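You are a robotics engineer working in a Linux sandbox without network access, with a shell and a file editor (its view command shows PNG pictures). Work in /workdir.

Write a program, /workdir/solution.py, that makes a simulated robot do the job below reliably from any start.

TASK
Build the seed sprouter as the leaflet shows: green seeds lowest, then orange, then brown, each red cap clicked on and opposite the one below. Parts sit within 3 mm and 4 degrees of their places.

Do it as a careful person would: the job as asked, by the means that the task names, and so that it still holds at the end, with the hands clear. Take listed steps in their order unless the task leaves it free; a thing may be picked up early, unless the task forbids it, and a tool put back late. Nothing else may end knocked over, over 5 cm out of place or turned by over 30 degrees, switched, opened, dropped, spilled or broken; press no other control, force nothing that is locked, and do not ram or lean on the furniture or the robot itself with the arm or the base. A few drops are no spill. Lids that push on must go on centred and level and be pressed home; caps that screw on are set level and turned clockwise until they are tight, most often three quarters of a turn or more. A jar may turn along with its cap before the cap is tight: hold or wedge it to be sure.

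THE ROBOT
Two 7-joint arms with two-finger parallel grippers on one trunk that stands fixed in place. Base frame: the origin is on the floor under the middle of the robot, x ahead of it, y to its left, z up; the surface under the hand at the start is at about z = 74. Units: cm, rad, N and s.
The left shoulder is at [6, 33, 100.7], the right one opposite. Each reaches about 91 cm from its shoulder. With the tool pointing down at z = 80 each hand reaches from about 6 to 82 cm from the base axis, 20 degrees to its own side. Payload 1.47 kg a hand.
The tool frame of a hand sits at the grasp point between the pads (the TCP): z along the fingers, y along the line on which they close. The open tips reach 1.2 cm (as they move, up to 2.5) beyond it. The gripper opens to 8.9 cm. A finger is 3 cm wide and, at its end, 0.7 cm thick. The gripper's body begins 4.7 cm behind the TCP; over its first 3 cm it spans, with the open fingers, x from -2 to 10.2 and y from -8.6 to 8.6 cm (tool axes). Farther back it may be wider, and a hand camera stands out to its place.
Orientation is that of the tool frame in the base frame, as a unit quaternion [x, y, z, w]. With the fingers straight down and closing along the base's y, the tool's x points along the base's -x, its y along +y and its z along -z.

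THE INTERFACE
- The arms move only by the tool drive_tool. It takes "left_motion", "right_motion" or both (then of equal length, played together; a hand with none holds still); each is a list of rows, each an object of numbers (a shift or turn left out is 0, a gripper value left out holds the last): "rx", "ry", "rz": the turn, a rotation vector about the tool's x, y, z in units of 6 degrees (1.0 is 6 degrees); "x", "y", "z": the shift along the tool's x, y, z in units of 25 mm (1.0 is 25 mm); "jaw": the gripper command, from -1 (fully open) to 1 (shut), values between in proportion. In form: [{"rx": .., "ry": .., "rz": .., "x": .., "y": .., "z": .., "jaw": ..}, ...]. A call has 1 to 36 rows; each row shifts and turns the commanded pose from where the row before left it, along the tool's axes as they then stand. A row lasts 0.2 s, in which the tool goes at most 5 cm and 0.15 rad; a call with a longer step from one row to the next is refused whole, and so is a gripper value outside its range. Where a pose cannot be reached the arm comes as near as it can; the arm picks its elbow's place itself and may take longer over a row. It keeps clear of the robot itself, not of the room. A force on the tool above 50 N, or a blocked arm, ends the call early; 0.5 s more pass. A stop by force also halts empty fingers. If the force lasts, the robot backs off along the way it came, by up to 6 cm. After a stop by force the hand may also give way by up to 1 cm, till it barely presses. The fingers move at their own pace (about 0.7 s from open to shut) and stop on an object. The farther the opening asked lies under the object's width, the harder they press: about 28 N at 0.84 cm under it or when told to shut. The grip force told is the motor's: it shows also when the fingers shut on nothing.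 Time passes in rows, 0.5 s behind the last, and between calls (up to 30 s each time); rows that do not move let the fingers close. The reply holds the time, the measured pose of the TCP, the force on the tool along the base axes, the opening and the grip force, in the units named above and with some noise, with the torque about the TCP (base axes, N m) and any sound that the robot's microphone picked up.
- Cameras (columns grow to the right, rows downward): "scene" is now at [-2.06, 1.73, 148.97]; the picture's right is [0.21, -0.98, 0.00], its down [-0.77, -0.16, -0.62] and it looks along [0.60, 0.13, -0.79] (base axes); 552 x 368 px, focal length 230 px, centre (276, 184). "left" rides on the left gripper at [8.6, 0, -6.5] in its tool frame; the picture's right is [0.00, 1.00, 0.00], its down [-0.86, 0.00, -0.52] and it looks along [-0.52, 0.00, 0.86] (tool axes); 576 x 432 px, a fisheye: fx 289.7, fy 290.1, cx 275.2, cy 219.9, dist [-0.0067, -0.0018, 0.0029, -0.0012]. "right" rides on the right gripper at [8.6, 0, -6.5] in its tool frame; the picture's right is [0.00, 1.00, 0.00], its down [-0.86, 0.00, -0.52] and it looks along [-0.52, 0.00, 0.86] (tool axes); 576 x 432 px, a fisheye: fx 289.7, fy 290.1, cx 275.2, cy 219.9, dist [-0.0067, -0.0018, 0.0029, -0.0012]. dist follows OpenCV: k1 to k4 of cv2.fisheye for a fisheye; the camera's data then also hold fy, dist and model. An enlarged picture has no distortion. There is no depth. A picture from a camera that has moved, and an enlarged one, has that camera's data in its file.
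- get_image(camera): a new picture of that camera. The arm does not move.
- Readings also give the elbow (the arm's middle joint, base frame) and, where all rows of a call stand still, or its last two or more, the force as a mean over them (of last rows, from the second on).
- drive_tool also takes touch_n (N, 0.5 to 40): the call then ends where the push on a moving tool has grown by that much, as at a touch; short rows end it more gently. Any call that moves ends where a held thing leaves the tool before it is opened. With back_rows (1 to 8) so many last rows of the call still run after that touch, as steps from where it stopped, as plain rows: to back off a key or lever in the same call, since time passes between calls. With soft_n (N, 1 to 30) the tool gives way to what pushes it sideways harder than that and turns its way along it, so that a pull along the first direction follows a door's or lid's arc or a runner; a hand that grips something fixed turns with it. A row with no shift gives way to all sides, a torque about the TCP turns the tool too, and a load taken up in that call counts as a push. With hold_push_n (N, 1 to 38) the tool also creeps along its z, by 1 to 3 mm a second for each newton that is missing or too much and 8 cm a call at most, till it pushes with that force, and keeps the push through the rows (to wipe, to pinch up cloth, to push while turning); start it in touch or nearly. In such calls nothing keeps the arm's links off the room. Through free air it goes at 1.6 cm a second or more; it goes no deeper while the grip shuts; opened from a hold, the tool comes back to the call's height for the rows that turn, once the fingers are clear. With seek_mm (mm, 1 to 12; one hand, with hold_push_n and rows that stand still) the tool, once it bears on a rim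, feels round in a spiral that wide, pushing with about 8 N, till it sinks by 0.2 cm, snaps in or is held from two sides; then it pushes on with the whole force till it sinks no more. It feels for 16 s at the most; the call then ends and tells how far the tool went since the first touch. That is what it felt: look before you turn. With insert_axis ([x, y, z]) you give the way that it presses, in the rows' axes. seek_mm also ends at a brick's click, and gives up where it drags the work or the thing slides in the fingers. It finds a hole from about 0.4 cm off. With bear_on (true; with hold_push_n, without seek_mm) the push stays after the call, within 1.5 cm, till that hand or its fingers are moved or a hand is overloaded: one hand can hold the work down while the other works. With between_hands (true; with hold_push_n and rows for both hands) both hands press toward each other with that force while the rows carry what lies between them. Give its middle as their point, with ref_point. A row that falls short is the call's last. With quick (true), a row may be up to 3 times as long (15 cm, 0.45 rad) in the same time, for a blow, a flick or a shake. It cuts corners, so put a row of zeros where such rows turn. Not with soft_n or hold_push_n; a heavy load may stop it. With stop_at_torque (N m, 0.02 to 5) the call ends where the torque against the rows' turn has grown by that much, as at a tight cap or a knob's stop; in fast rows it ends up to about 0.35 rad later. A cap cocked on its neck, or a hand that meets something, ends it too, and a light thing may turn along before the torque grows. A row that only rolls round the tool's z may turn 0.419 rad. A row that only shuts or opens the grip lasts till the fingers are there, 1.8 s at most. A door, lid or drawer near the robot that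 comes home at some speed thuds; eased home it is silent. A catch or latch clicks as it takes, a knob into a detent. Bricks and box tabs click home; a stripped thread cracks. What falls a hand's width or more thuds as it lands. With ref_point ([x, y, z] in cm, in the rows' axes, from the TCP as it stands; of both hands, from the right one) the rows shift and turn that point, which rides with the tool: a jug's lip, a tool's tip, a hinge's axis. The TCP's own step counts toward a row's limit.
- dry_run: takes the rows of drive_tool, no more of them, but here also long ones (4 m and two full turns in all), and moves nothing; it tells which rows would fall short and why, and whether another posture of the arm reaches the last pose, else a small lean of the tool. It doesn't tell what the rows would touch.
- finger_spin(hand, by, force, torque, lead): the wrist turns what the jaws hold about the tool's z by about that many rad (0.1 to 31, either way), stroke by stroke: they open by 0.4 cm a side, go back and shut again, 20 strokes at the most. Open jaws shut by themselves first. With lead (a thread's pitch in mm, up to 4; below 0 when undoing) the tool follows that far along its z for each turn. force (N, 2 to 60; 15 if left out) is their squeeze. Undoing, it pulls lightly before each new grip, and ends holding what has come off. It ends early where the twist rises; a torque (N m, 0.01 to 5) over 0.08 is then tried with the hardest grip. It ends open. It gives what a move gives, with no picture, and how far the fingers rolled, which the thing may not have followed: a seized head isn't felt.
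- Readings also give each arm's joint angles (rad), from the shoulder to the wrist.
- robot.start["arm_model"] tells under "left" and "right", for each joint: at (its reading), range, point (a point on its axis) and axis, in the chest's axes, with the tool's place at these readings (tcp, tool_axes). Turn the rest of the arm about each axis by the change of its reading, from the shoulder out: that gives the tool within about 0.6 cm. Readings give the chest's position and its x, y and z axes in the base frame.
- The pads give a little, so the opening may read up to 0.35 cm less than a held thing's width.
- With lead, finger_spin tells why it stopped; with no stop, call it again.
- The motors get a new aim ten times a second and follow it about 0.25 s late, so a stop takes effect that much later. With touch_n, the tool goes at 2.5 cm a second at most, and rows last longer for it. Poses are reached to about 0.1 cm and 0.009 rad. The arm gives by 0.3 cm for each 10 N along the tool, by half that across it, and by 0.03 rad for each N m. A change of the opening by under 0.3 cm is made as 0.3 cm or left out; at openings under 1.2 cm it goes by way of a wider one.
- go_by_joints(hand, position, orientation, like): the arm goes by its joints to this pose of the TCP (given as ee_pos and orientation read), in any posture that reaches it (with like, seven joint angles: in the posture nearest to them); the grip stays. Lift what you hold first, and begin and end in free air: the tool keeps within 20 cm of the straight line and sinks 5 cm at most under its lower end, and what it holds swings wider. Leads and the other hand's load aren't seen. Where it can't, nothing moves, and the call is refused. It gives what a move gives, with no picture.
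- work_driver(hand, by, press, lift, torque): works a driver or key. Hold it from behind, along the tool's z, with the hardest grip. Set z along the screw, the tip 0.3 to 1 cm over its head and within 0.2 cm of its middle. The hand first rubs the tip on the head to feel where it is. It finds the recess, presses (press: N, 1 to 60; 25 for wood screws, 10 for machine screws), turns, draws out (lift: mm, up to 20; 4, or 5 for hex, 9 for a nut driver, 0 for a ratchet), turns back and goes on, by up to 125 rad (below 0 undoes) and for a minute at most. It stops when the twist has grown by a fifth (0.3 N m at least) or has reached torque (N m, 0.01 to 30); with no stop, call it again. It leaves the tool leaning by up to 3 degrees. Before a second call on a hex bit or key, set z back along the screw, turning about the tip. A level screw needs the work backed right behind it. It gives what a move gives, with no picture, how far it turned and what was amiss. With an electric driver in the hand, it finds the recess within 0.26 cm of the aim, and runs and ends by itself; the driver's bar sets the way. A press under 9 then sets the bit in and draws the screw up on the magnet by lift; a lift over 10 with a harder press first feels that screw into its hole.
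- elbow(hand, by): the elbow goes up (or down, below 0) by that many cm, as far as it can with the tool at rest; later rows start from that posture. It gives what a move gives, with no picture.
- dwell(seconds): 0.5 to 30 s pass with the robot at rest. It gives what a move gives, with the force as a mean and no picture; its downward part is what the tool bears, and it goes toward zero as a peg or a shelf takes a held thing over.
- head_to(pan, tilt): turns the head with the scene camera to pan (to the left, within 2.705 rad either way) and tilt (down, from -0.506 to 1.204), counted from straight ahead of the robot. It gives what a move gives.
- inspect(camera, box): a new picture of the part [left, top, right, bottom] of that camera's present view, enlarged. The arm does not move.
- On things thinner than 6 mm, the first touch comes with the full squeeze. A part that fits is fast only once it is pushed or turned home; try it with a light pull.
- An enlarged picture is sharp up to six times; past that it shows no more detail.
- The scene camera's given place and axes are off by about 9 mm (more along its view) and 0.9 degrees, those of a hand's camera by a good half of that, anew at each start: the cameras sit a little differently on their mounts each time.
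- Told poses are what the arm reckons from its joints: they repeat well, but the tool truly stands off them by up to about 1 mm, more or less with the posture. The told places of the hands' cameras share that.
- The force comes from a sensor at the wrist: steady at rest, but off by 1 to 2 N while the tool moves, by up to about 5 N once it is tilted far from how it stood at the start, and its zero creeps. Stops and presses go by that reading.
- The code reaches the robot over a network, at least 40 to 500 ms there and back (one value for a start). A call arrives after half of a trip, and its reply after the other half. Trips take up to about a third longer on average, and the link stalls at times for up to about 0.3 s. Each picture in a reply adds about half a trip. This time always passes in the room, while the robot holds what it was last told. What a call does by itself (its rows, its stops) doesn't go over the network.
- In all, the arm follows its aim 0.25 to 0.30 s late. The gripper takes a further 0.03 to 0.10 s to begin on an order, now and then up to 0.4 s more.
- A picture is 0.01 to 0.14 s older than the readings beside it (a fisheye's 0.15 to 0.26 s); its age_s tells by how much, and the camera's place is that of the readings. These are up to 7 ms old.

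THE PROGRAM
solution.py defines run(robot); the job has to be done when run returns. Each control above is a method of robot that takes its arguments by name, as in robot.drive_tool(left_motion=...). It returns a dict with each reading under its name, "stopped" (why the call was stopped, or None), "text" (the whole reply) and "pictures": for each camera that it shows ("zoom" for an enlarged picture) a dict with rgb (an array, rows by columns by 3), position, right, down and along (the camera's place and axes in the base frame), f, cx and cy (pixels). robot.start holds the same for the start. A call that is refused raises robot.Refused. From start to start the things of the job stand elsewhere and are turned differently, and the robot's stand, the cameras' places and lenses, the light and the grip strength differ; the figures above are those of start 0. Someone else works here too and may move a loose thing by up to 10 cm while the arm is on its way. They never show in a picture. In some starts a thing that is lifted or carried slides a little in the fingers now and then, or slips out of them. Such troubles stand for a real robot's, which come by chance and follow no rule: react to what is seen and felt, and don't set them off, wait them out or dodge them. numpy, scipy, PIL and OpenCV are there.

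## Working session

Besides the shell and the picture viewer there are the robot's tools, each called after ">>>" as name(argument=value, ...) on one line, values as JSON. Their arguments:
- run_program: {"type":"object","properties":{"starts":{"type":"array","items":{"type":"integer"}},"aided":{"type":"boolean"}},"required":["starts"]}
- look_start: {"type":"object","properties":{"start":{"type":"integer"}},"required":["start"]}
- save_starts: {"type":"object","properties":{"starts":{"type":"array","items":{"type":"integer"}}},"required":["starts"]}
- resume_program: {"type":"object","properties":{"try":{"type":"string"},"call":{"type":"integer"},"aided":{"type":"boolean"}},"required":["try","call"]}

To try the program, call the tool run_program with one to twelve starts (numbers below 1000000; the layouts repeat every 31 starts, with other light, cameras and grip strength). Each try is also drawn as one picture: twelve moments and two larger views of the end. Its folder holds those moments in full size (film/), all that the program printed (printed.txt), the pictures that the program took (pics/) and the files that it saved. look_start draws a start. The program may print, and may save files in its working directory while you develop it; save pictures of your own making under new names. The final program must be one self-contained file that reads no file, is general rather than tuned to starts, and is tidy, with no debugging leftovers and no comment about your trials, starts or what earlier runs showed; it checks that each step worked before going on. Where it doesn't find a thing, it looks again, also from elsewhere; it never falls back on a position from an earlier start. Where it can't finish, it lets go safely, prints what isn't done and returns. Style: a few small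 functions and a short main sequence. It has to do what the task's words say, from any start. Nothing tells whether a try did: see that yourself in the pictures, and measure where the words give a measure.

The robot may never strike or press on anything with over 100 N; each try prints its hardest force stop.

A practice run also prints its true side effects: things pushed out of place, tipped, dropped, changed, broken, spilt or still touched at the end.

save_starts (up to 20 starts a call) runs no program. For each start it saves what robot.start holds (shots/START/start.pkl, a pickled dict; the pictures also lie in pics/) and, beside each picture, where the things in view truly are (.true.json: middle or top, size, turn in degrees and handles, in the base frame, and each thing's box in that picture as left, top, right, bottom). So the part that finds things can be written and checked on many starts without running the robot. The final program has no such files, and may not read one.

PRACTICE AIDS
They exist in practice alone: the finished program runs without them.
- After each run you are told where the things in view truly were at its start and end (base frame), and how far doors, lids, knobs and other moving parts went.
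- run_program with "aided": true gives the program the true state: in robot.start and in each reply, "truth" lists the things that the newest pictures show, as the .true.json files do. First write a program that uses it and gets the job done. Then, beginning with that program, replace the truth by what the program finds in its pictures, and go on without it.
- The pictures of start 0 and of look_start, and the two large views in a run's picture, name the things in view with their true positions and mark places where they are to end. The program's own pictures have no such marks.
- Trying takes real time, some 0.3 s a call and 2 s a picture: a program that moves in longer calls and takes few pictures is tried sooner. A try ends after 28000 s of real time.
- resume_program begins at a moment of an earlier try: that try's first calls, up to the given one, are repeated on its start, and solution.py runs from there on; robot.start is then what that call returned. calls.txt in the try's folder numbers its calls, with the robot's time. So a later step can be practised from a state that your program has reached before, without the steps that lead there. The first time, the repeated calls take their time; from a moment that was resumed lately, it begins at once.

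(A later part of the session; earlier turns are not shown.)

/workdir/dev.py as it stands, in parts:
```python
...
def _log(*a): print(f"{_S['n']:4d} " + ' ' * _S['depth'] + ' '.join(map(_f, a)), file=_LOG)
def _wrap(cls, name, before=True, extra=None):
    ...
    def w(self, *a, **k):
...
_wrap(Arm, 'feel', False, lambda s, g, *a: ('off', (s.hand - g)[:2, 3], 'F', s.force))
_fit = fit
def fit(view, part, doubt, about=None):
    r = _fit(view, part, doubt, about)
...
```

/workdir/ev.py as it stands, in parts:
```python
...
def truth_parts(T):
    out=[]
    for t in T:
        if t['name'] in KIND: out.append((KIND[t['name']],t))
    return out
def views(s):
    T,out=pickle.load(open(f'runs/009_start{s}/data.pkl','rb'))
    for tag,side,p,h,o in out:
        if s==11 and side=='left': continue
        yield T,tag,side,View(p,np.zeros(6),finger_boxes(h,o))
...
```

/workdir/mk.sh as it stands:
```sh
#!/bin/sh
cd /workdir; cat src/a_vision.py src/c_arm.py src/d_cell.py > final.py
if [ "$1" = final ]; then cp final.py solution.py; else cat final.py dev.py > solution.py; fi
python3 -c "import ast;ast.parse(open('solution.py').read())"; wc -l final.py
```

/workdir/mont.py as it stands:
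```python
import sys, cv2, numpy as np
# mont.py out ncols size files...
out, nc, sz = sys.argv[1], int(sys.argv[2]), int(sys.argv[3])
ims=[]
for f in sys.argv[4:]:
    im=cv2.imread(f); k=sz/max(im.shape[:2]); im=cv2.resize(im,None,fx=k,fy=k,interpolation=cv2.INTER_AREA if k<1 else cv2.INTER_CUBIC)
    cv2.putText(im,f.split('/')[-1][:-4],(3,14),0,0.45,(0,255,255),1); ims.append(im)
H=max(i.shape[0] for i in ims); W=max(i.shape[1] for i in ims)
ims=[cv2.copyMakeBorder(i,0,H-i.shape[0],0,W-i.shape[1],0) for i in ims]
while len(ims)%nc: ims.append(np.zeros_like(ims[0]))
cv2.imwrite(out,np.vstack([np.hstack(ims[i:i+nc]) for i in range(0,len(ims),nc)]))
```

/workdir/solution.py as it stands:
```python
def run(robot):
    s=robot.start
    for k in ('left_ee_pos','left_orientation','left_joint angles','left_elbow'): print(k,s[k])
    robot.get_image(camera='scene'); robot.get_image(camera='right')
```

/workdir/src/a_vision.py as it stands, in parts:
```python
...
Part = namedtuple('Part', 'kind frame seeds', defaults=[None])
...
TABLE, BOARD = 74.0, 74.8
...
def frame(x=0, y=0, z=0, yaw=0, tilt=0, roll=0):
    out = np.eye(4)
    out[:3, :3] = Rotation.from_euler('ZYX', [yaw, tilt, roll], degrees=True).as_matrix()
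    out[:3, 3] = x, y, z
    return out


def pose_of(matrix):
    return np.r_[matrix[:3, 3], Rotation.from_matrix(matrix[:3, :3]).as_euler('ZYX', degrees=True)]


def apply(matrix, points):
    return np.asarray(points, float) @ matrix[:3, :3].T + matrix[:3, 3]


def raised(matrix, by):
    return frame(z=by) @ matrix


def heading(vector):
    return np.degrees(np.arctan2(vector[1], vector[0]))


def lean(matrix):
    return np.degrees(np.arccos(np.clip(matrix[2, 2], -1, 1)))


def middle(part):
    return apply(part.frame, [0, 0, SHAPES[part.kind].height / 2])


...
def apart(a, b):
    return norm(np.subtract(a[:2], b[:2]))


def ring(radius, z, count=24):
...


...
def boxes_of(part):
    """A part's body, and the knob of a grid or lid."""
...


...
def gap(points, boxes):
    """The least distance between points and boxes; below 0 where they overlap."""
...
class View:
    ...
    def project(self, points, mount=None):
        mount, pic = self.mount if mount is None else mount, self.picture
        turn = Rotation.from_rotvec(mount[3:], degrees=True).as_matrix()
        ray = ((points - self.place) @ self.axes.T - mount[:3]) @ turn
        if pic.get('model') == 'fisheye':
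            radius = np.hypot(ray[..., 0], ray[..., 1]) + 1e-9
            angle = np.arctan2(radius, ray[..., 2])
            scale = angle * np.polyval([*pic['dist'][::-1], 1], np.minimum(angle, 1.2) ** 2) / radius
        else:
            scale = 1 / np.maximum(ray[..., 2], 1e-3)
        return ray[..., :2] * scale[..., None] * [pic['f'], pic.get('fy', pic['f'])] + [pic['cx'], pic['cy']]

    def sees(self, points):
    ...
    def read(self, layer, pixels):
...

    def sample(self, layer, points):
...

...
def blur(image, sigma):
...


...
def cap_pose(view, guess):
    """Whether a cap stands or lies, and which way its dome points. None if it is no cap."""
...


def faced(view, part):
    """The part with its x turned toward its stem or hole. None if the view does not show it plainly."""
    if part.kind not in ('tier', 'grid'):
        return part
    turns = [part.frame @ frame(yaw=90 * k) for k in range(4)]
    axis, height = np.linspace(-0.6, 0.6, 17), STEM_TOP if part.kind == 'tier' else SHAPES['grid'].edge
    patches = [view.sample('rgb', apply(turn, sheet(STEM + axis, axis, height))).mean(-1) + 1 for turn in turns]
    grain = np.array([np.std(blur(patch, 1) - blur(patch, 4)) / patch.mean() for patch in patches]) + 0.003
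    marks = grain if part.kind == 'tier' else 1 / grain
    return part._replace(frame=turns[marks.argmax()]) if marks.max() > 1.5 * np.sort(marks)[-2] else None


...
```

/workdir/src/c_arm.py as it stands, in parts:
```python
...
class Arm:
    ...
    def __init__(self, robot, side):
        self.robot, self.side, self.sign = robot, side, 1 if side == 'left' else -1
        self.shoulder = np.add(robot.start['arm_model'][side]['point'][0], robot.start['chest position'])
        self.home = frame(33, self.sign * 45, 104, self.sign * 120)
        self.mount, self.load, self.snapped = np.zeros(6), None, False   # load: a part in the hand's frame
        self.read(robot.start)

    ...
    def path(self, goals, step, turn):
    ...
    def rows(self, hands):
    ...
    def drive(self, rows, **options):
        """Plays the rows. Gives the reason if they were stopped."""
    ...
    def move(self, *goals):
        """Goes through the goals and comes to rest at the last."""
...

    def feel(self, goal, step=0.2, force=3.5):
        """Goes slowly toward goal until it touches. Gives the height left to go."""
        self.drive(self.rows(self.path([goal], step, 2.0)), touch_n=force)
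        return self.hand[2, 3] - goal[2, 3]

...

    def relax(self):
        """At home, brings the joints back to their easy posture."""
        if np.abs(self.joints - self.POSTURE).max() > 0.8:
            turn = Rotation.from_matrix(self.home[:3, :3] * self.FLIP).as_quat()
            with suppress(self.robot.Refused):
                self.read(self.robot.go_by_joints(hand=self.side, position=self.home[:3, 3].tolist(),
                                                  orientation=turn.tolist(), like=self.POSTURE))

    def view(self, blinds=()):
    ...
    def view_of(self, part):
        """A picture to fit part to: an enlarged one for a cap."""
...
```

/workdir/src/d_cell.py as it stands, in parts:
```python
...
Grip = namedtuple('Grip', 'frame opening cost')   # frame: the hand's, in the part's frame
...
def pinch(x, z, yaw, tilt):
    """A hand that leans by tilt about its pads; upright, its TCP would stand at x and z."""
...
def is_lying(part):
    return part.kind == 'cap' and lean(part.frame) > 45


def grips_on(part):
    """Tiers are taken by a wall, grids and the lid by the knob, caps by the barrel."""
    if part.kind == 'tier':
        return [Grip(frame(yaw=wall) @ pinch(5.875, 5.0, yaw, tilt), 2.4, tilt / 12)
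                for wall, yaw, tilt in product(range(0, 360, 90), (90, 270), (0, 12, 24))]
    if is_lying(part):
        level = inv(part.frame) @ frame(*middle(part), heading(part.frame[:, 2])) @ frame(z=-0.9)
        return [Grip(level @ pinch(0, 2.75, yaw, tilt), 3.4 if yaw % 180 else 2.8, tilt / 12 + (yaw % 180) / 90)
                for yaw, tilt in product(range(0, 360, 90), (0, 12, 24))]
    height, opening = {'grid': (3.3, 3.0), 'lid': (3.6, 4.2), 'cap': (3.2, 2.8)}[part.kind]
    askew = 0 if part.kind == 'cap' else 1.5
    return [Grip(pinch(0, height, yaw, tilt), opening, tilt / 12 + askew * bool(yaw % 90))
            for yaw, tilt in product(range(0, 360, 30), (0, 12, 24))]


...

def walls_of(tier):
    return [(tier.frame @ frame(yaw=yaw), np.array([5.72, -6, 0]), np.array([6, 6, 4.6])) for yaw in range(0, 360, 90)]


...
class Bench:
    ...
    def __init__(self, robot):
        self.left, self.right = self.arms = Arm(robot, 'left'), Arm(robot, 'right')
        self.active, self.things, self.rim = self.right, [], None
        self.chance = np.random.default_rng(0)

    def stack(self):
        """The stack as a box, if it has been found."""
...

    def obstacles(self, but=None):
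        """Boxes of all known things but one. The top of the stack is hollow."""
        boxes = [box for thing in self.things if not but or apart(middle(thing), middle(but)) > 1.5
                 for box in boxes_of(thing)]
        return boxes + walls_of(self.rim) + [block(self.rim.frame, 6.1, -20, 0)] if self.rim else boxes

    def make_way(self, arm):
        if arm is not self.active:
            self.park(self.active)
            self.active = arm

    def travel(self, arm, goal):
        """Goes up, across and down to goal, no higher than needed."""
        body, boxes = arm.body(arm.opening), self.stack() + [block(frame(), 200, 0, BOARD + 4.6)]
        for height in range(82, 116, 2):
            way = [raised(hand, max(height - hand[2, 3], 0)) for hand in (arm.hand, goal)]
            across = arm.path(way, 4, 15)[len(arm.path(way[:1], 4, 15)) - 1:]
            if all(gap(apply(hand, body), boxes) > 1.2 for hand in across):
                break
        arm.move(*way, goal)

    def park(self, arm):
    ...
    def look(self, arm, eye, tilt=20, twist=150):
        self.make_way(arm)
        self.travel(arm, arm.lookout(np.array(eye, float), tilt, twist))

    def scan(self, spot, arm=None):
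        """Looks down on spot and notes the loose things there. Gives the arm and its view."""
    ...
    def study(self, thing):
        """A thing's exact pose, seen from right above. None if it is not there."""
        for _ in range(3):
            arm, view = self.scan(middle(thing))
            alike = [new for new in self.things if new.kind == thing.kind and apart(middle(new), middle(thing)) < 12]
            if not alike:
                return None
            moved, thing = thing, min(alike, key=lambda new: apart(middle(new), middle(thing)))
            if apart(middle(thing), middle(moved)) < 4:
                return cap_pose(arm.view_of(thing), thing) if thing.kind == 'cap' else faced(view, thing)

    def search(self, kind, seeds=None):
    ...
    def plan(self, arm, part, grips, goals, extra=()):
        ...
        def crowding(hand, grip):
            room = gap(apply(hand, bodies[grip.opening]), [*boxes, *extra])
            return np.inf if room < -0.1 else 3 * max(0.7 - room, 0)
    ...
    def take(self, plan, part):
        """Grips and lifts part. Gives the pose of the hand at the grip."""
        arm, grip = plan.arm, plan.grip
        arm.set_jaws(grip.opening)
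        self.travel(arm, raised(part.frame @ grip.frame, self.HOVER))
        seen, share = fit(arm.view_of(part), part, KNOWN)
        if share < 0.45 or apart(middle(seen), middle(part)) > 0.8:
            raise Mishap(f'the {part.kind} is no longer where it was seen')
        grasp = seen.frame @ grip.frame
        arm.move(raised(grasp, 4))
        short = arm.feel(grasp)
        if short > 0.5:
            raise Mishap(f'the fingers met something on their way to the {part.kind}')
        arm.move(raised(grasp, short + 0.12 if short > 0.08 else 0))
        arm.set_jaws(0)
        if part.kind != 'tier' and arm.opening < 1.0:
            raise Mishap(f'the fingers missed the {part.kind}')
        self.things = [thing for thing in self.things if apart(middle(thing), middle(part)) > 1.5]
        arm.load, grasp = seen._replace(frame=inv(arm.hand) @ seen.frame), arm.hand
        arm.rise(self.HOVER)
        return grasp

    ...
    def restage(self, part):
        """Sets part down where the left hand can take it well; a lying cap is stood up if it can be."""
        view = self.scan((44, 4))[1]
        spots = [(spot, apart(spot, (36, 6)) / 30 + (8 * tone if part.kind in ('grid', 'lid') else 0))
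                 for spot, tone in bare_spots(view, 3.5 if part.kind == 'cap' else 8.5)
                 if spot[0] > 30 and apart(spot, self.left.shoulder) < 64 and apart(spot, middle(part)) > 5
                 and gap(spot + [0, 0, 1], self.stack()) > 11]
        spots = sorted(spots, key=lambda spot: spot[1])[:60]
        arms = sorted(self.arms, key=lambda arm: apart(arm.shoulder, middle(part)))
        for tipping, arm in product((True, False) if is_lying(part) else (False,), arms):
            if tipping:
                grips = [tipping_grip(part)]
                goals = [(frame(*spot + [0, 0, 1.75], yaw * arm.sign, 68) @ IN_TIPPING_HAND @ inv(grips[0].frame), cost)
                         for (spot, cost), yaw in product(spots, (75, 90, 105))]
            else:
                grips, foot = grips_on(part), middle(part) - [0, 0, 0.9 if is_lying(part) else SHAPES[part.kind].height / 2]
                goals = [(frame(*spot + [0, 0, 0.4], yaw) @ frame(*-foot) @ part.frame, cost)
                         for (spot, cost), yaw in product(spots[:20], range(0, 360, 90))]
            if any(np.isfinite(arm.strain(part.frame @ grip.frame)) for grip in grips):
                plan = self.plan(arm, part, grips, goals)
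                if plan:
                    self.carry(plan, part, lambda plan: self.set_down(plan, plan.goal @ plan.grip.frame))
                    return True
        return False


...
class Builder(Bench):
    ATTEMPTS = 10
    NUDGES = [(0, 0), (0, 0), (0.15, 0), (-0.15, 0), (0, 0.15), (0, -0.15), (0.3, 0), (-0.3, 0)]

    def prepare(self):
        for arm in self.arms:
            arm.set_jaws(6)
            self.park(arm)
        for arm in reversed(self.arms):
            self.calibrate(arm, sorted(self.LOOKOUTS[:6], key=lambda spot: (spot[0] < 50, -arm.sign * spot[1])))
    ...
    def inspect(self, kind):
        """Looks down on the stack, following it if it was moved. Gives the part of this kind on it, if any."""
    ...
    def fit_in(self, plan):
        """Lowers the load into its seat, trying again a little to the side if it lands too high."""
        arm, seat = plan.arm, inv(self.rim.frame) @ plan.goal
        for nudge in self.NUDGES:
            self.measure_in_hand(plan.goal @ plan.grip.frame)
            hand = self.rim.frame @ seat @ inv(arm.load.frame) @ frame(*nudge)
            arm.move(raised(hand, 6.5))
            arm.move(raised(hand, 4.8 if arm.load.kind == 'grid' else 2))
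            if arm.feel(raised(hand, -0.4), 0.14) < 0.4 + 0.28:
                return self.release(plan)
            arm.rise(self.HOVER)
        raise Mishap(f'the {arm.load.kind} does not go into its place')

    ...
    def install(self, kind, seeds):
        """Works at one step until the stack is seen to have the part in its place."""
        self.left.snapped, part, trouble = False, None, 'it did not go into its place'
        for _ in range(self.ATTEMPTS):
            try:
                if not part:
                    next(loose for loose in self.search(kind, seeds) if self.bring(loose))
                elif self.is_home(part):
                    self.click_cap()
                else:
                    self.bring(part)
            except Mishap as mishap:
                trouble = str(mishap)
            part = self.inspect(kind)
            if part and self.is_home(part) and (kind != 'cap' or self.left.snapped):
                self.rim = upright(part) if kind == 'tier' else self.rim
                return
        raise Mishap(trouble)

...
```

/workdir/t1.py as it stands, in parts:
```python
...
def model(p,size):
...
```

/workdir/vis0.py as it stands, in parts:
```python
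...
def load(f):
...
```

View /workdir/b.png

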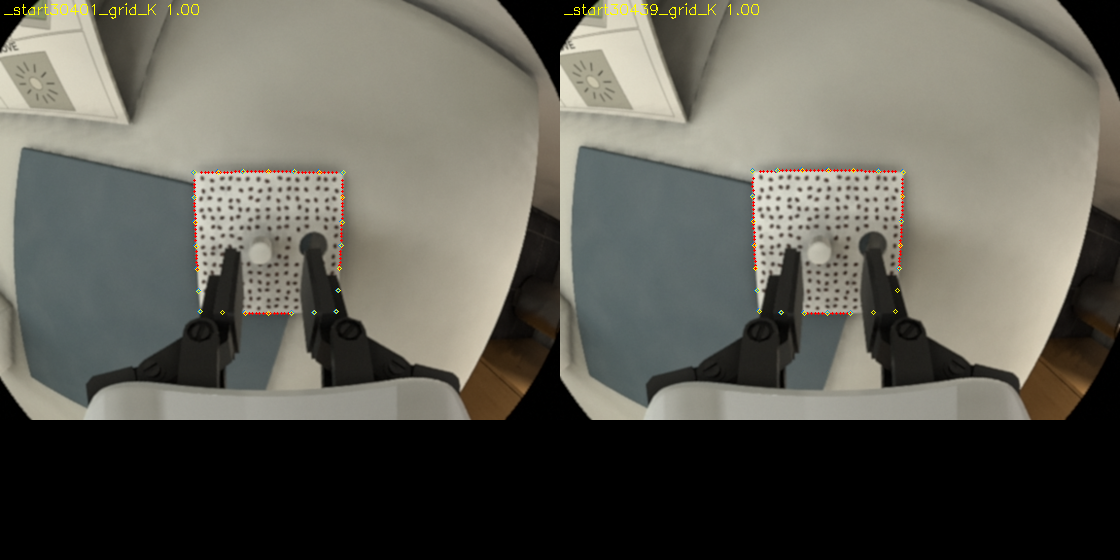

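>>> resume_program(try="012_start2", call=395)

```text
start 2: the program ran to its end; ended at 826 s after 2 calls; force stops 0; side effects: sprout cap1 is still touched; sprout tier2 is still touched; picture: runs/013_start2/film.png
truly, at the start (base frame, cm): drip bowl middle [63.9, 17.9, 76.2], turned 89.0 degrees; sprouting tier middle [47.9, 50.4, 77.1], turned -84.0 degrees; bean seed grid middle [53.3, 1.2, 76.1], turned -90.0 degrees; sprouting tier middle [49.5, 35.1, 77.1], turned -84.0 degrees; lentil seed grid middle [67.3, -0.7, 76.1], turned -4.0 degrees; sprouting tier middle [63.2, 52.1, 77.1], turned -84.0 degrees; radish seed grid middle [68.3, -17.4, 76.1], turned 75.0 degrees; sprouter lid middle [64.8, 36.7, 76.4], turned -84.0 degrees; siphon cap middle [56.9, -13.5, 75.7], turned -163.0 degrees; siphon cap middle [54.1, -24.8, 74.9], turned -76.0 degrees; siphon cap middle [56.5, -17.7, 75.7], turned -40.0 degrees; seed board middle [61.0, -6.5, 74.4], turned -90.0 degrees; tier board middle [56.4, 43.6, 74.4], turned -84.0 degrees
truly, at the end (base frame, cm): drip bowl middle [64.3, 17.8, 76.2], turned 89.0 degrees; sprouting tier middle [64.4, 17.7, 84.2], turned 88.0 degrees; bean seed grid middle [64.4, 17.8, 79.9], turned -92.0 degrees; sprouting tier middle [64.3, 17.8, 80.2], turned -91.0 degrees; lentil seed grid middle [64.4, 17.8, 83.9], turned 89.0 degrees; sprouting tier middle [64.4, 17.6, 88.2], turned -92.0 degrees; radish seed grid middle [68.3, -17.4, 76.1], turned 75.0 degrees; sprouter lid middle [64.8, 36.7, 76.4], turned -84.0 degrees; siphon cap middle [64.2, 14.4, 79.8], turned 84.0 degrees; siphon cap middle [40.6, 1.2, 84.6], turned -36.0 degrees; siphon cap middle [64.5, 21.1, 83.8], turned -58.0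 degrees; seed board middle [61.0, -6.5, 74.4], turned -90.0 degrees; tier board middle [56.4, 43.6, 74.4], turned -84.0 degrees
truly, parts that move: light switch rocker turns from -7 (shut) to 7 (open) degrees: -7 at the start, -7 to -7 on the way, -7 at the end
left_ee_pos [41.04, 2.9, 85.86]
left_orientation [-0.508, 0.66, -0.342, -0.435]
left_joint angles [-0.314, 0.89, 0.538, 1.913, -2.169, -0.953, 0.602]
left_elbow [31.21, 38.39, 115.61]
```

```bash
cd /workdir && cp keep_solution.py solution.py; ls runs/013_start2/pics; python3 mont.py a.png 2 640 $(ls runs/013_start2/pics/*.png | tail -2)
```

```text
446_scene.json
446_scene.png
447_right.json
447_right.png
```

View /workdir/a.png

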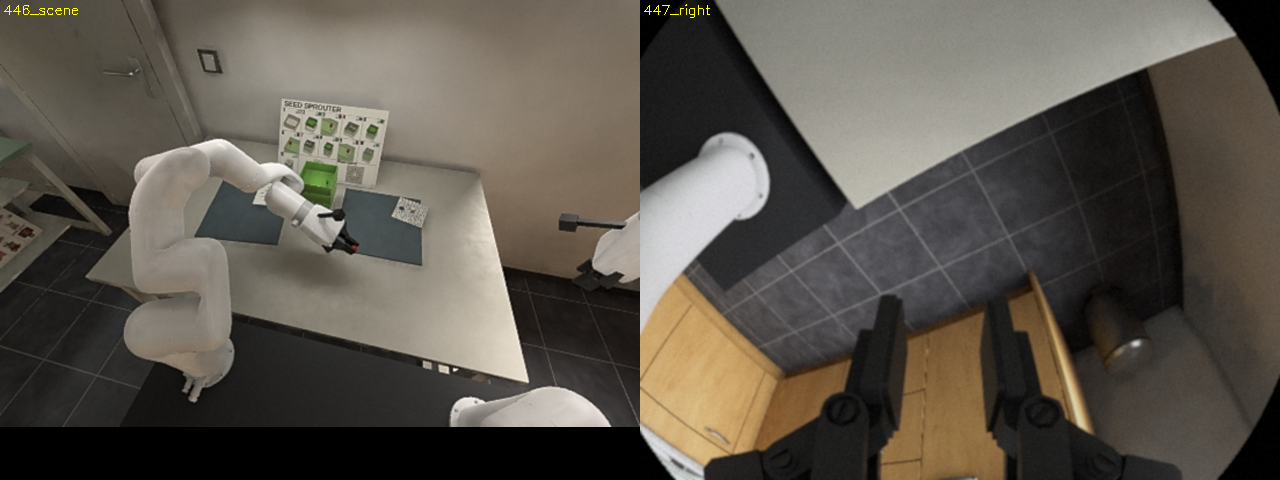

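```bash
cd /workdir && cat ev.py | head -60; ls shots | tr '\n' ' '; python3 - <<'EOF'
import pickle
s=pickle.load(open('/workdir/shots/0/start.pkl','rb'))
m=s['arm_model']['left']
for k in m: print(k,m[k])
EOF
python3 mont.py a.png 4 320 $(for k in 0 1 2 3 4 5 6 7 8 9 10 11 12 13 14 15; do ls shots/$k/pics/*right.png; done)
```

```text
import pickle,sys,time
from multiprocessing import Pool
exec(open('src/a_vision.py').read())
KIND={'drip bowl':'bowl','sprouting tier':'tier','sprouter lid':'lid','bean seed grid':'grid','lentil seed grid':'grid','radish seed grid':'grid','siphon cap':'cap'}
def truth_parts(T):
    out=[]
    for t in T:
        if t['name'] in KIND: out.append((KIND[t['name']],t))
    return out
def views(s):
    T,out=pickle.load(open(f'runs/009_start{s}/data.pkl','rb'))
    for tag,side,p,h,o in out:
        if s==11 and side=='left': continue
        yield T,tag,side,View(p,np.zeros(6),finger_boxes(h,o))
def match(T,part):
    for k,t in truth_parts(T):
        if k==part.kind and norm(np.array(t['centre'][:2])-part.frame[:2,3])<2.2 and abs((heading(part.frame[:,0])-t['yaw']+45)%90-45)<6: return t
STARTS=[0,2,3,4,5,6,7,8,11,14]
0 1 10 11 12 13 14 15 2 3 4 5 6 7 8 9 at [0.64734, -0.42115, -0.2878, 2.22198, -0.12113, 1.32575, -2.72935]
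range [[-3.05433, 3.05433], [-2.02458, 2.05949], [-3.05433, 3.05433], [-0.05236, 3.15905], [-3.05433, 3.05433], [-1.65806, 3.10669], [-3.05433, 3.05433]]
point [[6.0, 33.0, 0.0], [6.0, 33.0, 0.0], [-3.56, 40.22, 26.74], [1.01, 38.64, 28.8], [33.53, 25.42, 28.0], [33.53, 25.42, 28.0], [40.51, 22.38, 18.31]]
axis [[0.0, 0.0, -1.0], [0.603, 0.7977, 0.0], [0.3261, -0.2465, -0.9126], [0.3716, 0.9211, -0.116], [-0.8891, 0.389, 0.2413], [0.4012, 0.916, 0.0012], [-0.0017, -0.0006, 1.0]]
slides [False, False, False, False, False, False, False]
tcp [40.53, 22.39, 3.33]
tool_axes [[-1.0, 0.0005, -0.0017], [0.0005, 1.0, 0.0006], [0.0017, 0.0006, -1.0]]
```

View /workdir/a.png

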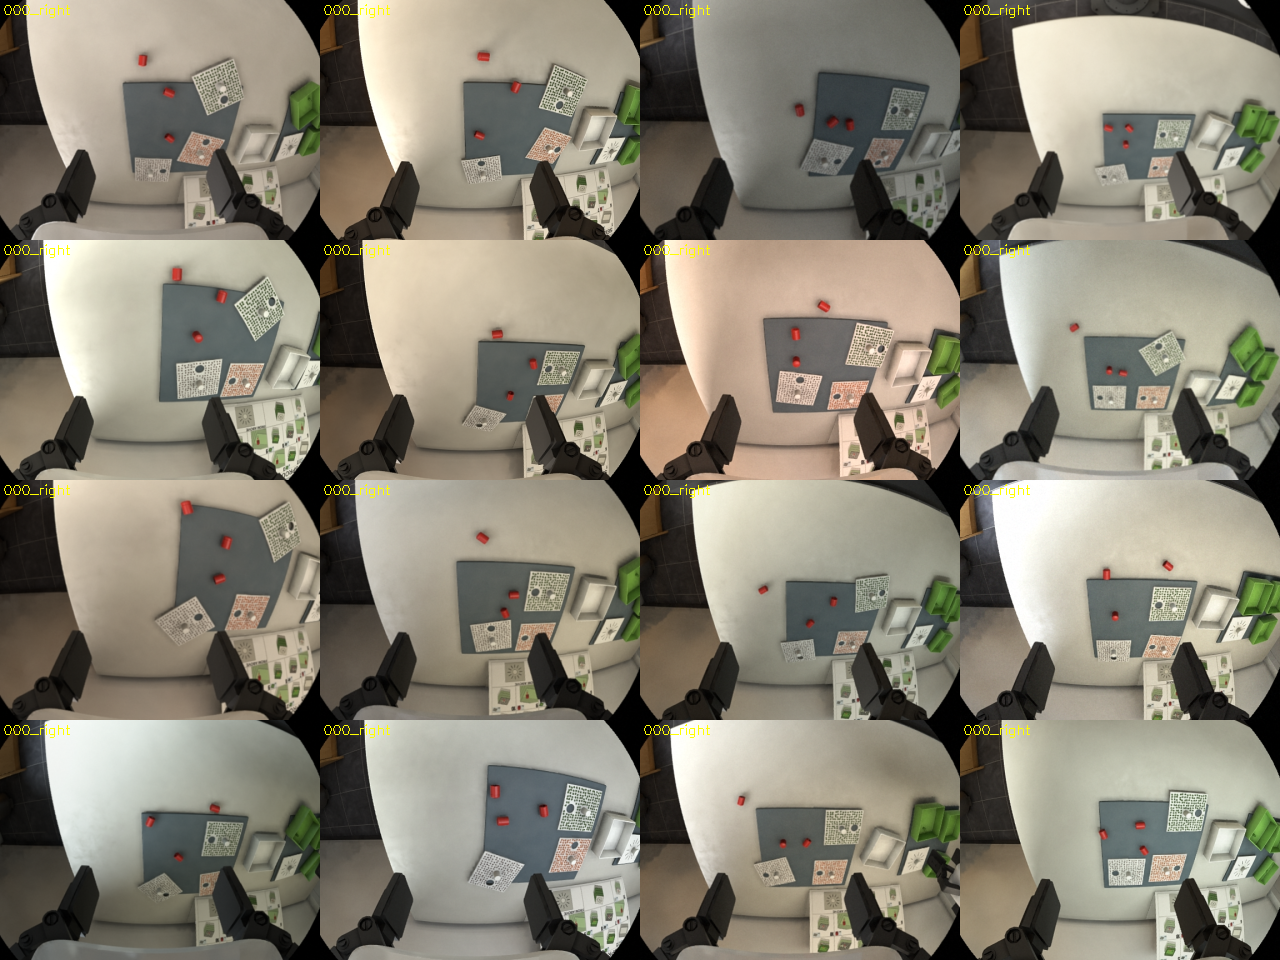

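```bash
cd /workdir && for k in 1 2 3 4; do grep -A2 -e 'HELD grid' -e 'HELD cap' runs/012_start$k/log.txt | grep -e feel | awk '{for(i=1;i<=NF;i++) if($i=="=") printf "%s ", $(i+1)}'; echo; done
python3 - <<'EOF'
p='src/a_vision.py'; s=open(p).read()
s=s.replace('''def faced(view, part):''','''def kerbs_by(view, cap):
    """The edge of a board, which is bluer than the table, as a box, if the cap lies on the table beside one."""
    offsets = np.array([ring(radius, 0, 90) for radius in np.arange(0.8, 5, 0.1)])
    rgb = blur(view.sample('rgb', offsets + [*middle(cap)[:2], BOARD]), 1) + 1
    blueness, light = rgb[..., 2] / rgb[..., 0], rgb[..., 1] > np.percentile(rgb[..., 1], 75)
    board = offsets[blueness > 1.14 * np.median(blueness[light])]
    if middle(cap)[2] > BOARD + 0.45 or len(board) < 100:
        return []
    toward = frame(*middle(cap)[:2], TABLE, heading(board.mean(0)))
    return [(toward, np.array([np.percentile(board @ toward[:3, 0], 1) - 0.1, -4, 0]), np.array([6, 4, 0.6]))]


def faced(view, part):''')
open(p,'w').write(s)

p='src/c_arm.py'; s=open(p).read()
s=s.replace('''        self.shoulder = np.add(robot.start['arm_model'][side]['point'][0], robot.start['chest position'])
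''','''        model = robot.start['arm_model'][side]
        self.shoulder, self.limits = np.add(model['point'][0], robot.start['chest position']), np.array(model['range'])
''')
s=s.replace('''        """Goes slowly toward goal until it touches. Gives the height left to go."""
        self.drive(self.rows(self.path([goal], step, 2.0)), touch_n=force)
        return''','''        """Goes slowly down toward goal until it touches twice at the same height. Gives the height left to go."""
        for _ in range(4):
            height = self.hand[2, 3]
            if not self.creep([goal], step, force) or height - self.hand[2, 3] < 0.25:
                break
        return''')
s=s.replace('''    def feel(self''','''    def creep(self, goals, step, force):
        return self.drive(self.rows(self.path(goals, step, 1.0)), touch_n=force)

    def feel(self''')
s=s.replace('''    def relax(self):''','''    def is_cramped(self):
        """Whether the wrist has flipped over or a joint of the shoulder is near its end."""
        return self.joints[5] < 0 or np.abs(self.limits - self.joints[:, None])[:3].min() < 0.5

    def relax(self):''')
open(p,'w').write(s)

p='src/d_cell.py'; s=open(p).read()
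s=s.replace('''        return [Grip(level @ pinch(0, 2.75, yaw, tilt), 3.4 if yaw % 180 else 2.8, tilt / 12 + (yaw % 180) / 90)
                for yaw, tilt in product(range(0, 360, 90), (0, 12, 24))]''','''        return [Grip(level @ frame(yaw=yaw) @ pinch(x, 2.75, 0, tilt), 3.4 if yaw % 180 else 2.8,
                     tilt / 12 + (yaw % 180) / 90 + abs(x))
                for yaw, x, tilt in product(range(0, 360, 90), (-0.9, 0, 0.9), (0, 12, 24))]''')
s=s.replace('''def walls_of(tier):''','''def hooked_in(seat):
    """The way of a tier or the lid into a rim: one corner dips in and nudges the rim's corner, then the rest follows."""
    corner = frame(5.6, 5.6, 0, 45)
    dipped = corner @ frame(tilt=5) @ inv(corner)
    inside, beyond = frame(-0.3, -0.3, 0.25), frame(0.25, 0.25, 0.25)
    return [seat @ pose for pose in (raised(inside, 2) @ dipped, inside @ dipped, beyond @ dipped, beyond, frame(z=0.2))]


def walls_of(tier):''')
s=s.replace("self.active, self.things, self.rim = self.right, [], None","self.active, self.things, self.kerbs, self.rim = self.right, [], [], None")
s=s.replace('''        boxes = [box for thing in self.things if not but or apart(middle(thing), middle(but)) > 1.5
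                 for box in boxes_of(thing)]''','''        others = [thing for thing in self.things if apart(middle(thing), middle(but)) > 1.5]
        boxes = self.kerbs + [box for thing in others for box in boxes_of(thing)]''').replace("def obstacles(self, but=None)","def obstacles(self, but)")
s=s.replace('''    def make_way(self, arm):''','''    def room(self, hand, body, boxes):
        """The least gap between body and boxes, and between the wrist and the stack."""
        return min(gap(apply(hand, body), boxes), gap(apply(hand, ring(7.6, 24.7)), self.stack()) - 7.5)

    def make_way(self, arm):''')
s=s.replace('''        """Goes up, across and down to goal, no higher than needed."""''','''        """Goes up, across and down to goal, no higher than needed. A steep tilt is taken up only at the ends."""''')
s=s.replace('''            way = [raised(hand, max(height - hand[2, 3], 0)) for hand in (arm.hand, goal)]
            across = arm.path(way, 4, 15)[len(arm.path(way[:1], 4, 15)) - 1:]
            if all(gap(apply(hand, body), boxes) > 1.2 for hand in across):''','''            first, last = (raised(hand, max(height - hand[2, 3], 0)) for hand in (arm.hand, goal))
            way = [first, *(hand @ frame(tilt=-lean(hand) * (lean(hand) > 40)) for hand in (first, last)), last]
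            across = arm.path(way, 4, 15)[len(arm.path(way[:1], 4, 15)) - 1:]
            if all(self.room(hand, body, boxes) > 1.2 for hand in across):''')
s=s.replace('''        self.make_way(arm)
        self.travel(arm, arm.lookout''','''        self.make_way(arm)
        if arm.is_cramped():
            self.park(arm)
        self.travel(arm, arm.lookout''')
s=s.replace('''                return cap_pose(arm.view_of(thing), thing) if thing.kind == 'cap' else faced(view, thing)
''','''                part = cap_pose(arm.view_of(thing), thing) if thing.kind == 'cap' else faced(view, thing)
                self.kerbs = kerbs_by(view, part) if part and is_lying(part) else []
                return part
''')
s=s.replace("room = gap(apply(hand, bodies[grip.opening]), [*boxes, *extra])","room = self.room(hand, bodies[grip.opening], [*boxes, *extra])")
s=s.replace("if short > 0.5:","if short > 1.0:")
s=s.replace('''        for tipping, arm in product((True, False) if is_lying(part) else (False,), arms):
''','''        for tipping, arm in [(True, self.right)] * is_lying(part) + [(False, arm) for arm in arms]:
''')
s=s.replace("return part.kind == 'cap' and lean(part.frame) > 45","return part.kind == 'cap' and bool(lean(part.frame) > 45)")
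s=s.replace('''            hand = self.rim.frame @ seat @ inv(arm.load.frame) @ frame(*nudge)
            arm.move(raised(hand, 6.5))
            arm.move(raised(hand, 4.8 if arm.load.kind == 'grid' else 2))
''','''            place, hold = self.rim.frame @ seat, inv(arm.load.frame) @ frame(*nudge)
            hand = place @ hold
            arm.move(raised(hand, 6.5))
            if arm.load.kind in ('tier', 'lid'):
                above, *way = [pose @ hold for pose in hooked_in(place)]
                arm.move(above)
                arm.creep(way, 0.12, 6)
            else:
                arm.move(raised(hand, 4.8 if arm.load.kind == 'grid' else 2))
''')
s=s.replace('''                trouble = str(mishap)
            part = self.inspect(kind)
''','''                trouble = str(mishap)
            part = self.inspect(kind)
''').replace("ATTEMPTS = 10","ATTEMPTS = 14")
open(p,'w').write(s)

p='dev.py'; s=open(p).read()
s=s.replace('''_fit = fit
''','''_wrap(Arm, 'creep', False, lambda s, g, *a: ('off', (s.hand - g[-1])[:3, 3])) if 0 else None
_creep = Arm.creep
def _c(s, goals, *a):
    r = _creep(s, goals, *a)
    if len(goals) > 1: _log('hook', str(r)[:60], 'off', (s.hand - goals[-1])[:3, 3], 'F', s.force)
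    return r
Arm.creep = _c
_kerbs = kerbs_by
def kerbs_by(view, cap):
    r = _kerbs(view, cap)
    if r: _log('kerb', r[0][0], r[0][1])
    return r
def _wrist(start, side, joints):
    m = start['arm_model'][side]; p = np.array(m['point'][5], float)
    for i in range(4, -1, -1):
        p = Rotation.from_rotvec(np.array(m['axis'][i]) * (joints[i] - m['at'][i])).apply(p - m['point'][i]) + m['point'][i]
    return p + start['chest position']
_fit = fit
''')
s=s.replace('''            return r
        return call''','''            if name == 'drive_tool':
                side = list(k)[0].split('_')[0]; j = r[side + '_joint angles']; w = _wrist(s.start, side, j)
                if w[2] < 88 or r[side + '_elbow'][2] < 95 or j[5] < 0: _log('low', side, w, str(r[side + '_elbow']), str(j))
            return r
        return call''')
s=s.replace("_wrap(Arm, 'creep', False, lambda s, g, *a: ('off', (s.hand - g[-1])[:3, 3])) if 0 else None\n","")
open(p,'w').write(s)
EOF
./mk.sh
cat > kb.py <<'EOF'
exec(open('ev.py').read())
import glob
for s in [0,2,3,4,5,6,7,8,11,14]:
    seen=set()
    for T,tag,side,v in views(s):
        for k,t in truth_parts(T):
            if k=='cap' and t['centre'][2]<75.3 and apart(t['centre'],v.eye)<9 and v.eye[2]>98:
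                cap=Part('cap',frame(*t['centre'])@frame(tilt=90)@frame(z=-1.2))
                r=kerbs_by(v,cap)
                print(s,tag,t['centre'],[(np.round(pose_of(b[0])[3]),np.round(b[1][0],2)) for b in r],[(u['centre'],u['size']) for u in T if u['name']=='seed board'])
EOF
python3 kb.py
```

```text
0.46 0.38 0.49 0.35 0.53 0.31 
0.56 0.48 0.57 0.46 0.56 0.46 
0.50 0.36 0.51 0.36 0.34 0.38 
0.58 0.45 
974 final.py
0 E [41.0, -16.6, 74.9] [] [([61.0, -6.5, 74.4], [30.0, 30.0, 0.8])]
4 E [44.2, -23.9, 74.9] [(np.float64(11.0), np.float64(0.98))] [([61.0, -11.5, 74.4], [30.0, 30.0, 0.8])]
5 D [49.2, -5.6, 74.9] [(np.float64(1.0), np.float64(1.65))] [([66.2, 5.1, 74.4], [30.0, 30.0, 0.8])]
7 E [43.2, -23.9, 74.9] [] [([61.0, -6.5, 74.4], [30.0, 30.0, 0.8])]
```

>>> run_program(starts=[4,5,6,11,12,15,32,7], aided=true)

```text
start 4: the program ran to its end; ended at 984 s after 487 calls; force stops 0; side effects: none; picture: runs/014_start4/film.png
truly, at the start (base frame, cm): drip bowl middle [64.3, 12.4, 76.2], turned 174.0 degrees; sprouting tier middle [51.9, 44.8, 77.1], turned -89.0 degrees; bean seed grid middle [49.1, -3.8, 76.1], turned 135.0 degrees; sprouting tier middle [52.3, 29.4, 77.1], turned -89.0 degrees; lentil seed grid middle [68.7, -3.8, 76.1], turned -90.0 degrees; sprouting tier middle [68.7, 47.2, 77.1], turned -21.0 degrees; radish seed grid middle [68.1, -16.8, 76.1], turned -173.0 degrees; sprouter lid middle [67.7, 29.8, 76.4], turned -89.0 degrees; siphon cap middle [47.6, -14.9, 75.7], turned 169.0 degrees; siphon cap middle [44.2, -23.9, 74.9], turned -93.0 degrees; siphon cap middle [56.3, -19.2, 76.0], turned -90.0 degrees; seed board middle [61.0, -11.5, 74.4], turned -90.0 degrees
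truly, at the end (base frame, cm): drip bowl middle [64.5, 12.2, 76.2], turned 174.0 degrees; sprouting tier middle [64.6, 12.2, 84.2], turned 84.0 degrees; sprouting tier middle [64.5, 12.1, 80.2], turned -96.0 degrees; sprouting tier middle [64.6, 12.2, 88.2], turned -96.0 degrees; sprouter lid middle [64.5, 12.1, 91.5], turned -96.0 degrees; siphon cap middle [64.2, 8.8, 87.8], turned -127.0 degrees; tier board middle [59.8, 37.3, 74.4], turned -89.0 degrees
calls 487 cpu 99

start 5: the program ran to its end; ended at 1810 s after 858 calls; force stops 0; side effects: none; picture: runs/014_start5/film.png
truly, at the start (base frame, cm): drip bowl middle [62.5, 28.0, 76.2], turned -90.0 degrees; sprouting tier middle [54.1, 60.3, 77.1], turned -85.0 degrees; bean seed grid middle [58.5, 12.8, 76.1], turned -90.0 degrees; sprouting tier middle [52.8, 44.0, 77.1], turned 129.0 degrees; lentil seed grid middle [73.9, 12.8, 76.1], turned -90.0 degrees; sprouting tier middle [71.4, 64.4, 77.1], turned 39.0 degrees; radish seed grid middle [78.8, -7.4, 76.1], turned -23.0 degrees; sprouter lid middle [70.9, 46.5, 76.4], turned -85.0 degrees; siphon cap middle [56.5, 4.2, 75.7], turned -158.0 degrees; siphon cap middle [49.2, -5.6, 74.9], turned -166.0 degrees; siphon cap middle [67.3, -0.4, 75.7], turned -4.0 degrees; seed board middle [66.2, 5.1, 74.4], turned -90.0 degrees; tier board middle [62.5, 53.4, 74.4], turned -85.0 degrees
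truly, at the end (base frame, cm): drip bowl middle [62.3, 28.0, 76.2], turned -91.0 degrees; sprouting tier middle [62.3, 28.0, 84.2], turned -91.0 degrees; sprouting tier middle [62.3, 28.0, 80.2], turned 89.0 degrees; sprouting tier middle [62.3, 27.9, 88.2], turned 89.0 degrees; sprouter lid middle [62.3, 27.8, 91.5], turned -91.0 degrees; siphon cap middle [62.4, 31.3, 87.8], turned -56.0 degrees; tier board middle [62.5, 53.4, 74.4], turned -85.0 degrees
truly, parts that move: light switch rocker turns from -7 (shut) to 7 (open) degrees: -7 at the start, -7 to -7 on the way, -7 at the end
calls 858 cpu 150

start 6: the program ran to its end; ended at 1109 s after 456 calls; force stops 0; side effects: none; picture: runs/014_start6/film.png
truly, at the start (base frame, cm): drip bowl middle [57.4, 23.7, 76.2], turned -178.0 degrees; sprouting tier middle [53.3, 55.2, 77.1], turned -90.0 degrees; bean seed grid middle [52.7, 9.4, 76.1], turned 84.0 degrees; sprouting tier middle [53.3, 39.8, 77.1], turned -90.0 degrees; lentil seed grid middle [68.7, 6.2, 76.1], turned -90.0 degrees; sprouting tier middle [71.2, 56.9, 77.1], turned -55.0 degrees; radish seed grid middle [65.7, -8.7, 76.1], turned 171.0 degrees; sprouter lid middle [68.7, 39.8, 76.4], turned -90.0 degrees; siphon cap middle [43.3, -3.3, 74.9], turned 151.0 degrees; siphon cap middle [49.3, -9.3, 75.7], turned -175.0 degrees; siphon cap middle [56.3, -9.2, 76.0], turned -90.0 degrees; seed board middle [61.0, -1.5, 74.4], turned -90.0 degrees
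truly, at the end (base frame, cm): drip bowl middle [57.6, 23.7, 76.2], turned -177.0 degrees; sprouting tier middle [57.8, 23.7, 84.2], turned 93.0 degrees; sprouting tier middle [57.7, 23.6, 80.2], turned -87.0 degrees; sprouting tier middle [57.7, 23.7, 88.2], turned -87.0 degrees; sprouter lid middle [57.7, 23.8, 91.5], turned -87.0 degrees; siphon cap middle [57.9, 20.3, 87.8], turned -89.0 degrees; tier board middle [61.0, 47.5, 74.4], turned -90.0 degrees
calls 456 cpu 88

start 11: the program ran to its end; ended at 3381 s after 1460 calls; force stops 0; side effects: none; picture: runs/014_start11/film.png
truly, at the start (base frame, cm): drip bowl middle [54.5, 27.0, 76.2], turned -7.0 degrees; sprouting tier middle [48.8, 58.5, 77.1], turned -90.0 degrees; bean seed grid middle [53.3, 11.2, 76.1], turned -90.0 degrees; sprouting tier middle [48.8, 43.1, 77.1], turned -90.0 degrees; lentil seed grid middle [70.5, 11.8, 76.1], turned -98.0 degrees; sprouting tier middle [64.9, 60.6, 77.1], turned 5.0 degrees; radish seed grid middle [72.1, -4.6, 76.1], turned 0.0 degrees; sprouter lid middle [64.2, 43.2, 76.4], turned -90.0 degrees; siphon cap middle [42.1, 8.9, 74.9], turned 144.0 degrees; siphon cap middle [44.4, -6.3, 74.9], turned -89.0 degrees; siphon cap middle [56.3, -4.2, 76.0], turned -90.0 degrees; tier board middle [56.5, 50.9, 74.4], turned -90.0 degrees; seed board middle [61.0, 3.5, 74.4], turned -90.0 degrees
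truly, at the end (base frame, cm): drip bowl middle [54.0, 28.2, 76.2], turned -7.0 degrees; sprouting tier middle [53.9, 28.3, 84.2], turned 83.0 degrees; sprouting tier middle [54.0, 28.3, 80.2], turned -97.0 degrees; lentil seed grid middle [53.9, 28.5, 83.9], turned 83.0 degrees; sprouting tier middle [64.9, 60.6, 77.1], turned 5.0 degrees; radish seed grid middle [72.1, -4.6, 76.1], turned 0.0 degrees; sprouter lid middle [64.2, 43.2, 76.4], turned -90.0 degrees; siphon cap middle [54.3, 31.7, 83.8], turned -21.0 degrees; siphon cap middle [56.3, -4.2, 76.0], turned -90.0 degrees; tier board middle [56.5, 50.9, 74.4], turned -90.0 degrees
Stopped, as no tier is to be found where it can be taken. Not done: tier, cap, brown grid, lid
calls 1460 cpu 544

start 12: the program ran to its end; ended at 1506 s after 765 calls; force stops 0; side effects: none; picture: runs/014_start12/film.png
truly, at the start (base frame, cm): drip bowl middle [57.5, 13.0, 76.2], turned -90.0 degrees; sprouting tier middle [47.9, 45.2, 77.1], turned -82.0 degrees; bean seed grid middle [53.3, -3.8, 76.1], turned -90.0 degrees; sprouting tier middle [47.1, 28.3, 77.1], turned -24.0 degrees; lentil seed grid middle [70.7, -2.0, 76.1], turned -81.0 degrees; sprouting tier middle [65.4, 49.8, 77.1], turned -120.0 degrees; radish seed grid middle [73.0, -21.0, 76.1], turned 38.0 degrees; sprouter lid middle [65.4, 32.1, 76.4], turned -82.0 degrees; siphon cap middle [44.1, -7.9, 74.9], turned 163.0 degrees; siphon cap middle [48.0, -24.2, 75.7], turned -21.0 degrees; siphon cap middle [58.8, -16.2, 75.7], turned 46.0 degrees; seed board middle [61.0, -11.5, 74.4], turned -90.0 degrees; tier board middle [56.7, 38.6, 74.4], turned -82.0 degrees
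truly, at the end (base frame, cm): drip bowl middle [57.6, 12.8, 76.2], turned -90.0 degrees; sprouting tier middle [57.5, 12.7, 84.2], turned 90.0 degrees; sprouting tier middle [57.6, 12.8, 80.2], turned -90.0 degrees; sprouting tier middle [57.6, 12.7, 88.2], turned -90.0 degrees; radish seed grid middle [73.0, -21.0, 76.1], turned 38.0 degrees; sprouter lid middle [65.4, 32.1, 76.4], turned -82.0 degrees; siphon cap middle [55.9, 9.2, 87.5], turned -77.0 degrees; tier board middle [56.7, 38.6, 74.4], turned -82.0 degrees
truly, parts that move: light switch rocker turns from -7 (shut) to 7 (open) degrees: -7 at the start, -7 to -7 on the way, -7 at the end
Stopped, as the fingers met something on their way to the cap. Not done: cap, brown grid, lid
calls 765 cpu 134

start 15: the program ran to its end; ended at 1804 s after 794 calls; force stops 0; side effects: none; picture: runs/014_start15/film.png
truly, at the start (base frame, cm): drip bowl middle [56.1, 18.2, 76.2], turned -88.0 degrees; sprouting tier middle [53.3, 50.2, 77.1], turned -90.0 degrees; bean seed grid middle [47.7, 2.4, 76.1], turned 93.0 degrees; sprouting tier middle [50.1, 33.8, 77.1], turned -24.0 degrees; lentil seed grid middle [66.7, 0.0, 76.1], turned 91.0 degrees; sprouting tier middle [71.3, 54.6, 77.1], turned 67.0 degrees; radish seed grid middle [68.1, -13.2, 76.1], turned -89.0 degrees; sprouter lid middle [68.7, 34.8, 76.4], turned -90.0 degrees; siphon cap middle [51.5, -10.4, 75.7], turned 95.0 degrees; siphon cap middle [54.2, -19.9, 75.7], turned 21.0 degrees; siphon cap middle [59.1, -8.7, 75.7], turned -145.0 degrees; seed board middle [60.3, -5.6, 74.4], turned -89.0 degrees; tier board middle [61.0, 42.5, 74.4], turned -90.0 degrees
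truly, at the end (base frame, cm): drip bowl middle [56.6, 17.7, 76.2], turned -88.0 degrees; sprouting tier middle [56.7, 17.7, 84.2], turned 92.0 degrees; sprouting tier middle [56.6, 17.6, 80.2], turned -88.0 degrees; sprouting tier middle [56.7, 17.6, 88.2], turned -88.0 degrees; sprouter lid middle [56.6, 17.6, 91.5], turned -88.0 degrees; siphon cap middle [56.8, 14.2, 87.8], turned -152.0 degrees; tier board middle [61.0, 42.5, 74.4], turned -90.0 degrees
truly, parts that move: light switch rocker turns from -7 (shut) to 7 (open) degrees: -7 at the start, -7 to -7 on the way, -7 at the end
calls 794 cpu 172

start 32: the program ran to its end; ended at 1684 s after 732 calls; force stops 0; side effects: none; picture: runs/014_start32/film.png
truly, at the start (base frame, cm): drip bowl middle [57.7, 27.7, 76.2], turned -89.0 degrees; sprouting tier middle [53.2, 59.1, 77.1], turned -92.0 degrees; bean seed grid middle [47.5, 13.1, 76.1], turned -12.0 degrees; sprouting tier middle [48.3, 43.8, 77.1], turned -1.0 degrees; lentil seed grid middle [64.3, 13.0, 76.1], turned 71.0 degrees; sprouting tier middle [68.6, 58.7, 77.1], turned -92.0 degrees; radish seed grid middle [73.0, -6.3, 76.1], turned -170.0 degrees; sprouter lid middle [68.1, 43.3, 76.4], turned -92.0 degrees; siphon cap middle [46.7, -0.1, 75.7], turned -18.0 degrees; siphon cap middle [40.4, -7.3, 74.9], turned 173.0 degrees; siphon cap middle [59.3, -7.7, 75.7], turned 62.0 degrees; seed board middle [61.0, 3.5, 74.4], turned -90.0 degrees
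truly, at the end (base frame, cm): drip bowl middle [57.9, 27.5, 76.2], turned -88.0 degrees; sprouting tier middle [58.0, 27.6, 84.2], turned -178.0 degrees; sprouting tier middle [58.0, 27.5, 80.2], turned 2.0 degrees; sprouting tier middle [58.0, 27.5, 88.2], turned 2.0 degrees; radish seed grid middle [71.1, -11.9, 76.1], turned -174.0 degrees; sprouter lid middle [68.1, 43.3, 76.4], turned -92.0 degrees; siphon cap middle [61.4, 27.6, 87.8], turned -101.0 degrees; tier board middle [60.6, 51.2, 74.4], turned -92.0 degrees
Stopped, as the left arm fell short. Not done: brown grid, lid
calls 732 cpu 141

start 7: the program ran to its end; ended at 1322 s after 617 calls; force stops 0; side effects: none; picture: runs/014_start7/film.png
truly, at the start (base frame, cm): drip bowl middle [63.8, 18.5, 76.2], turned -7.0 degrees; sprouting tier middle [53.3, 50.2, 77.1], turned -90.0 degrees; bean seed grid middle [51.1, 2.0, 76.1], turned -145.0 degrees; sprouting tier middle [46.6, 34.2, 77.1], turned 53.0 degrees; lentil seed grid middle [68.7, 1.2, 76.1], turned -90.0 degrees; sprouting tier middle [68.7, 50.2, 77.1], turned -90.0 degrees; radish seed grid middle [68.7, -14.2, 76.1], turned -90.0 degrees; sprouter lid middle [65.2, 35.9, 76.4], turned 82.0 degrees; siphon cap middle [57.5, -9.9, 75.7], turned 74.0 degrees; siphon cap middle [43.2, -23.9, 74.9], turned -152.0 degrees; siphon cap middle [56.3, -14.2, 76.0], turned -90.0 degrees; tier board middle [61.0, 42.5, 74.4], turned -90.0 degrees; seed board middle [61.0, -6.5, 74.4], turned -90.0 degrees
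truly, at the end (base frame, cm): drip bowl middle [64.1, 18.7, 76.2], turned -6.0 degrees; sprouting tier middle [64.0, 18.8, 84.2], turned -96.0 degrees; sprouting tier middle [64.0, 18.8, 80.2], turned 84.0 degrees; sprouting tier middle [64.0, 18.9, 88.2], turned 84.0 degrees; sprouter lid middle [64.1, 18.9, 91.5], turned 84.0 degrees; siphon cap middle [64.4, 22.3, 87.8], turned 92.0 degrees; tier board middle [61.0, 42.5, 74.4], turned -90.0 degrees
calls 617 cpu 135
```

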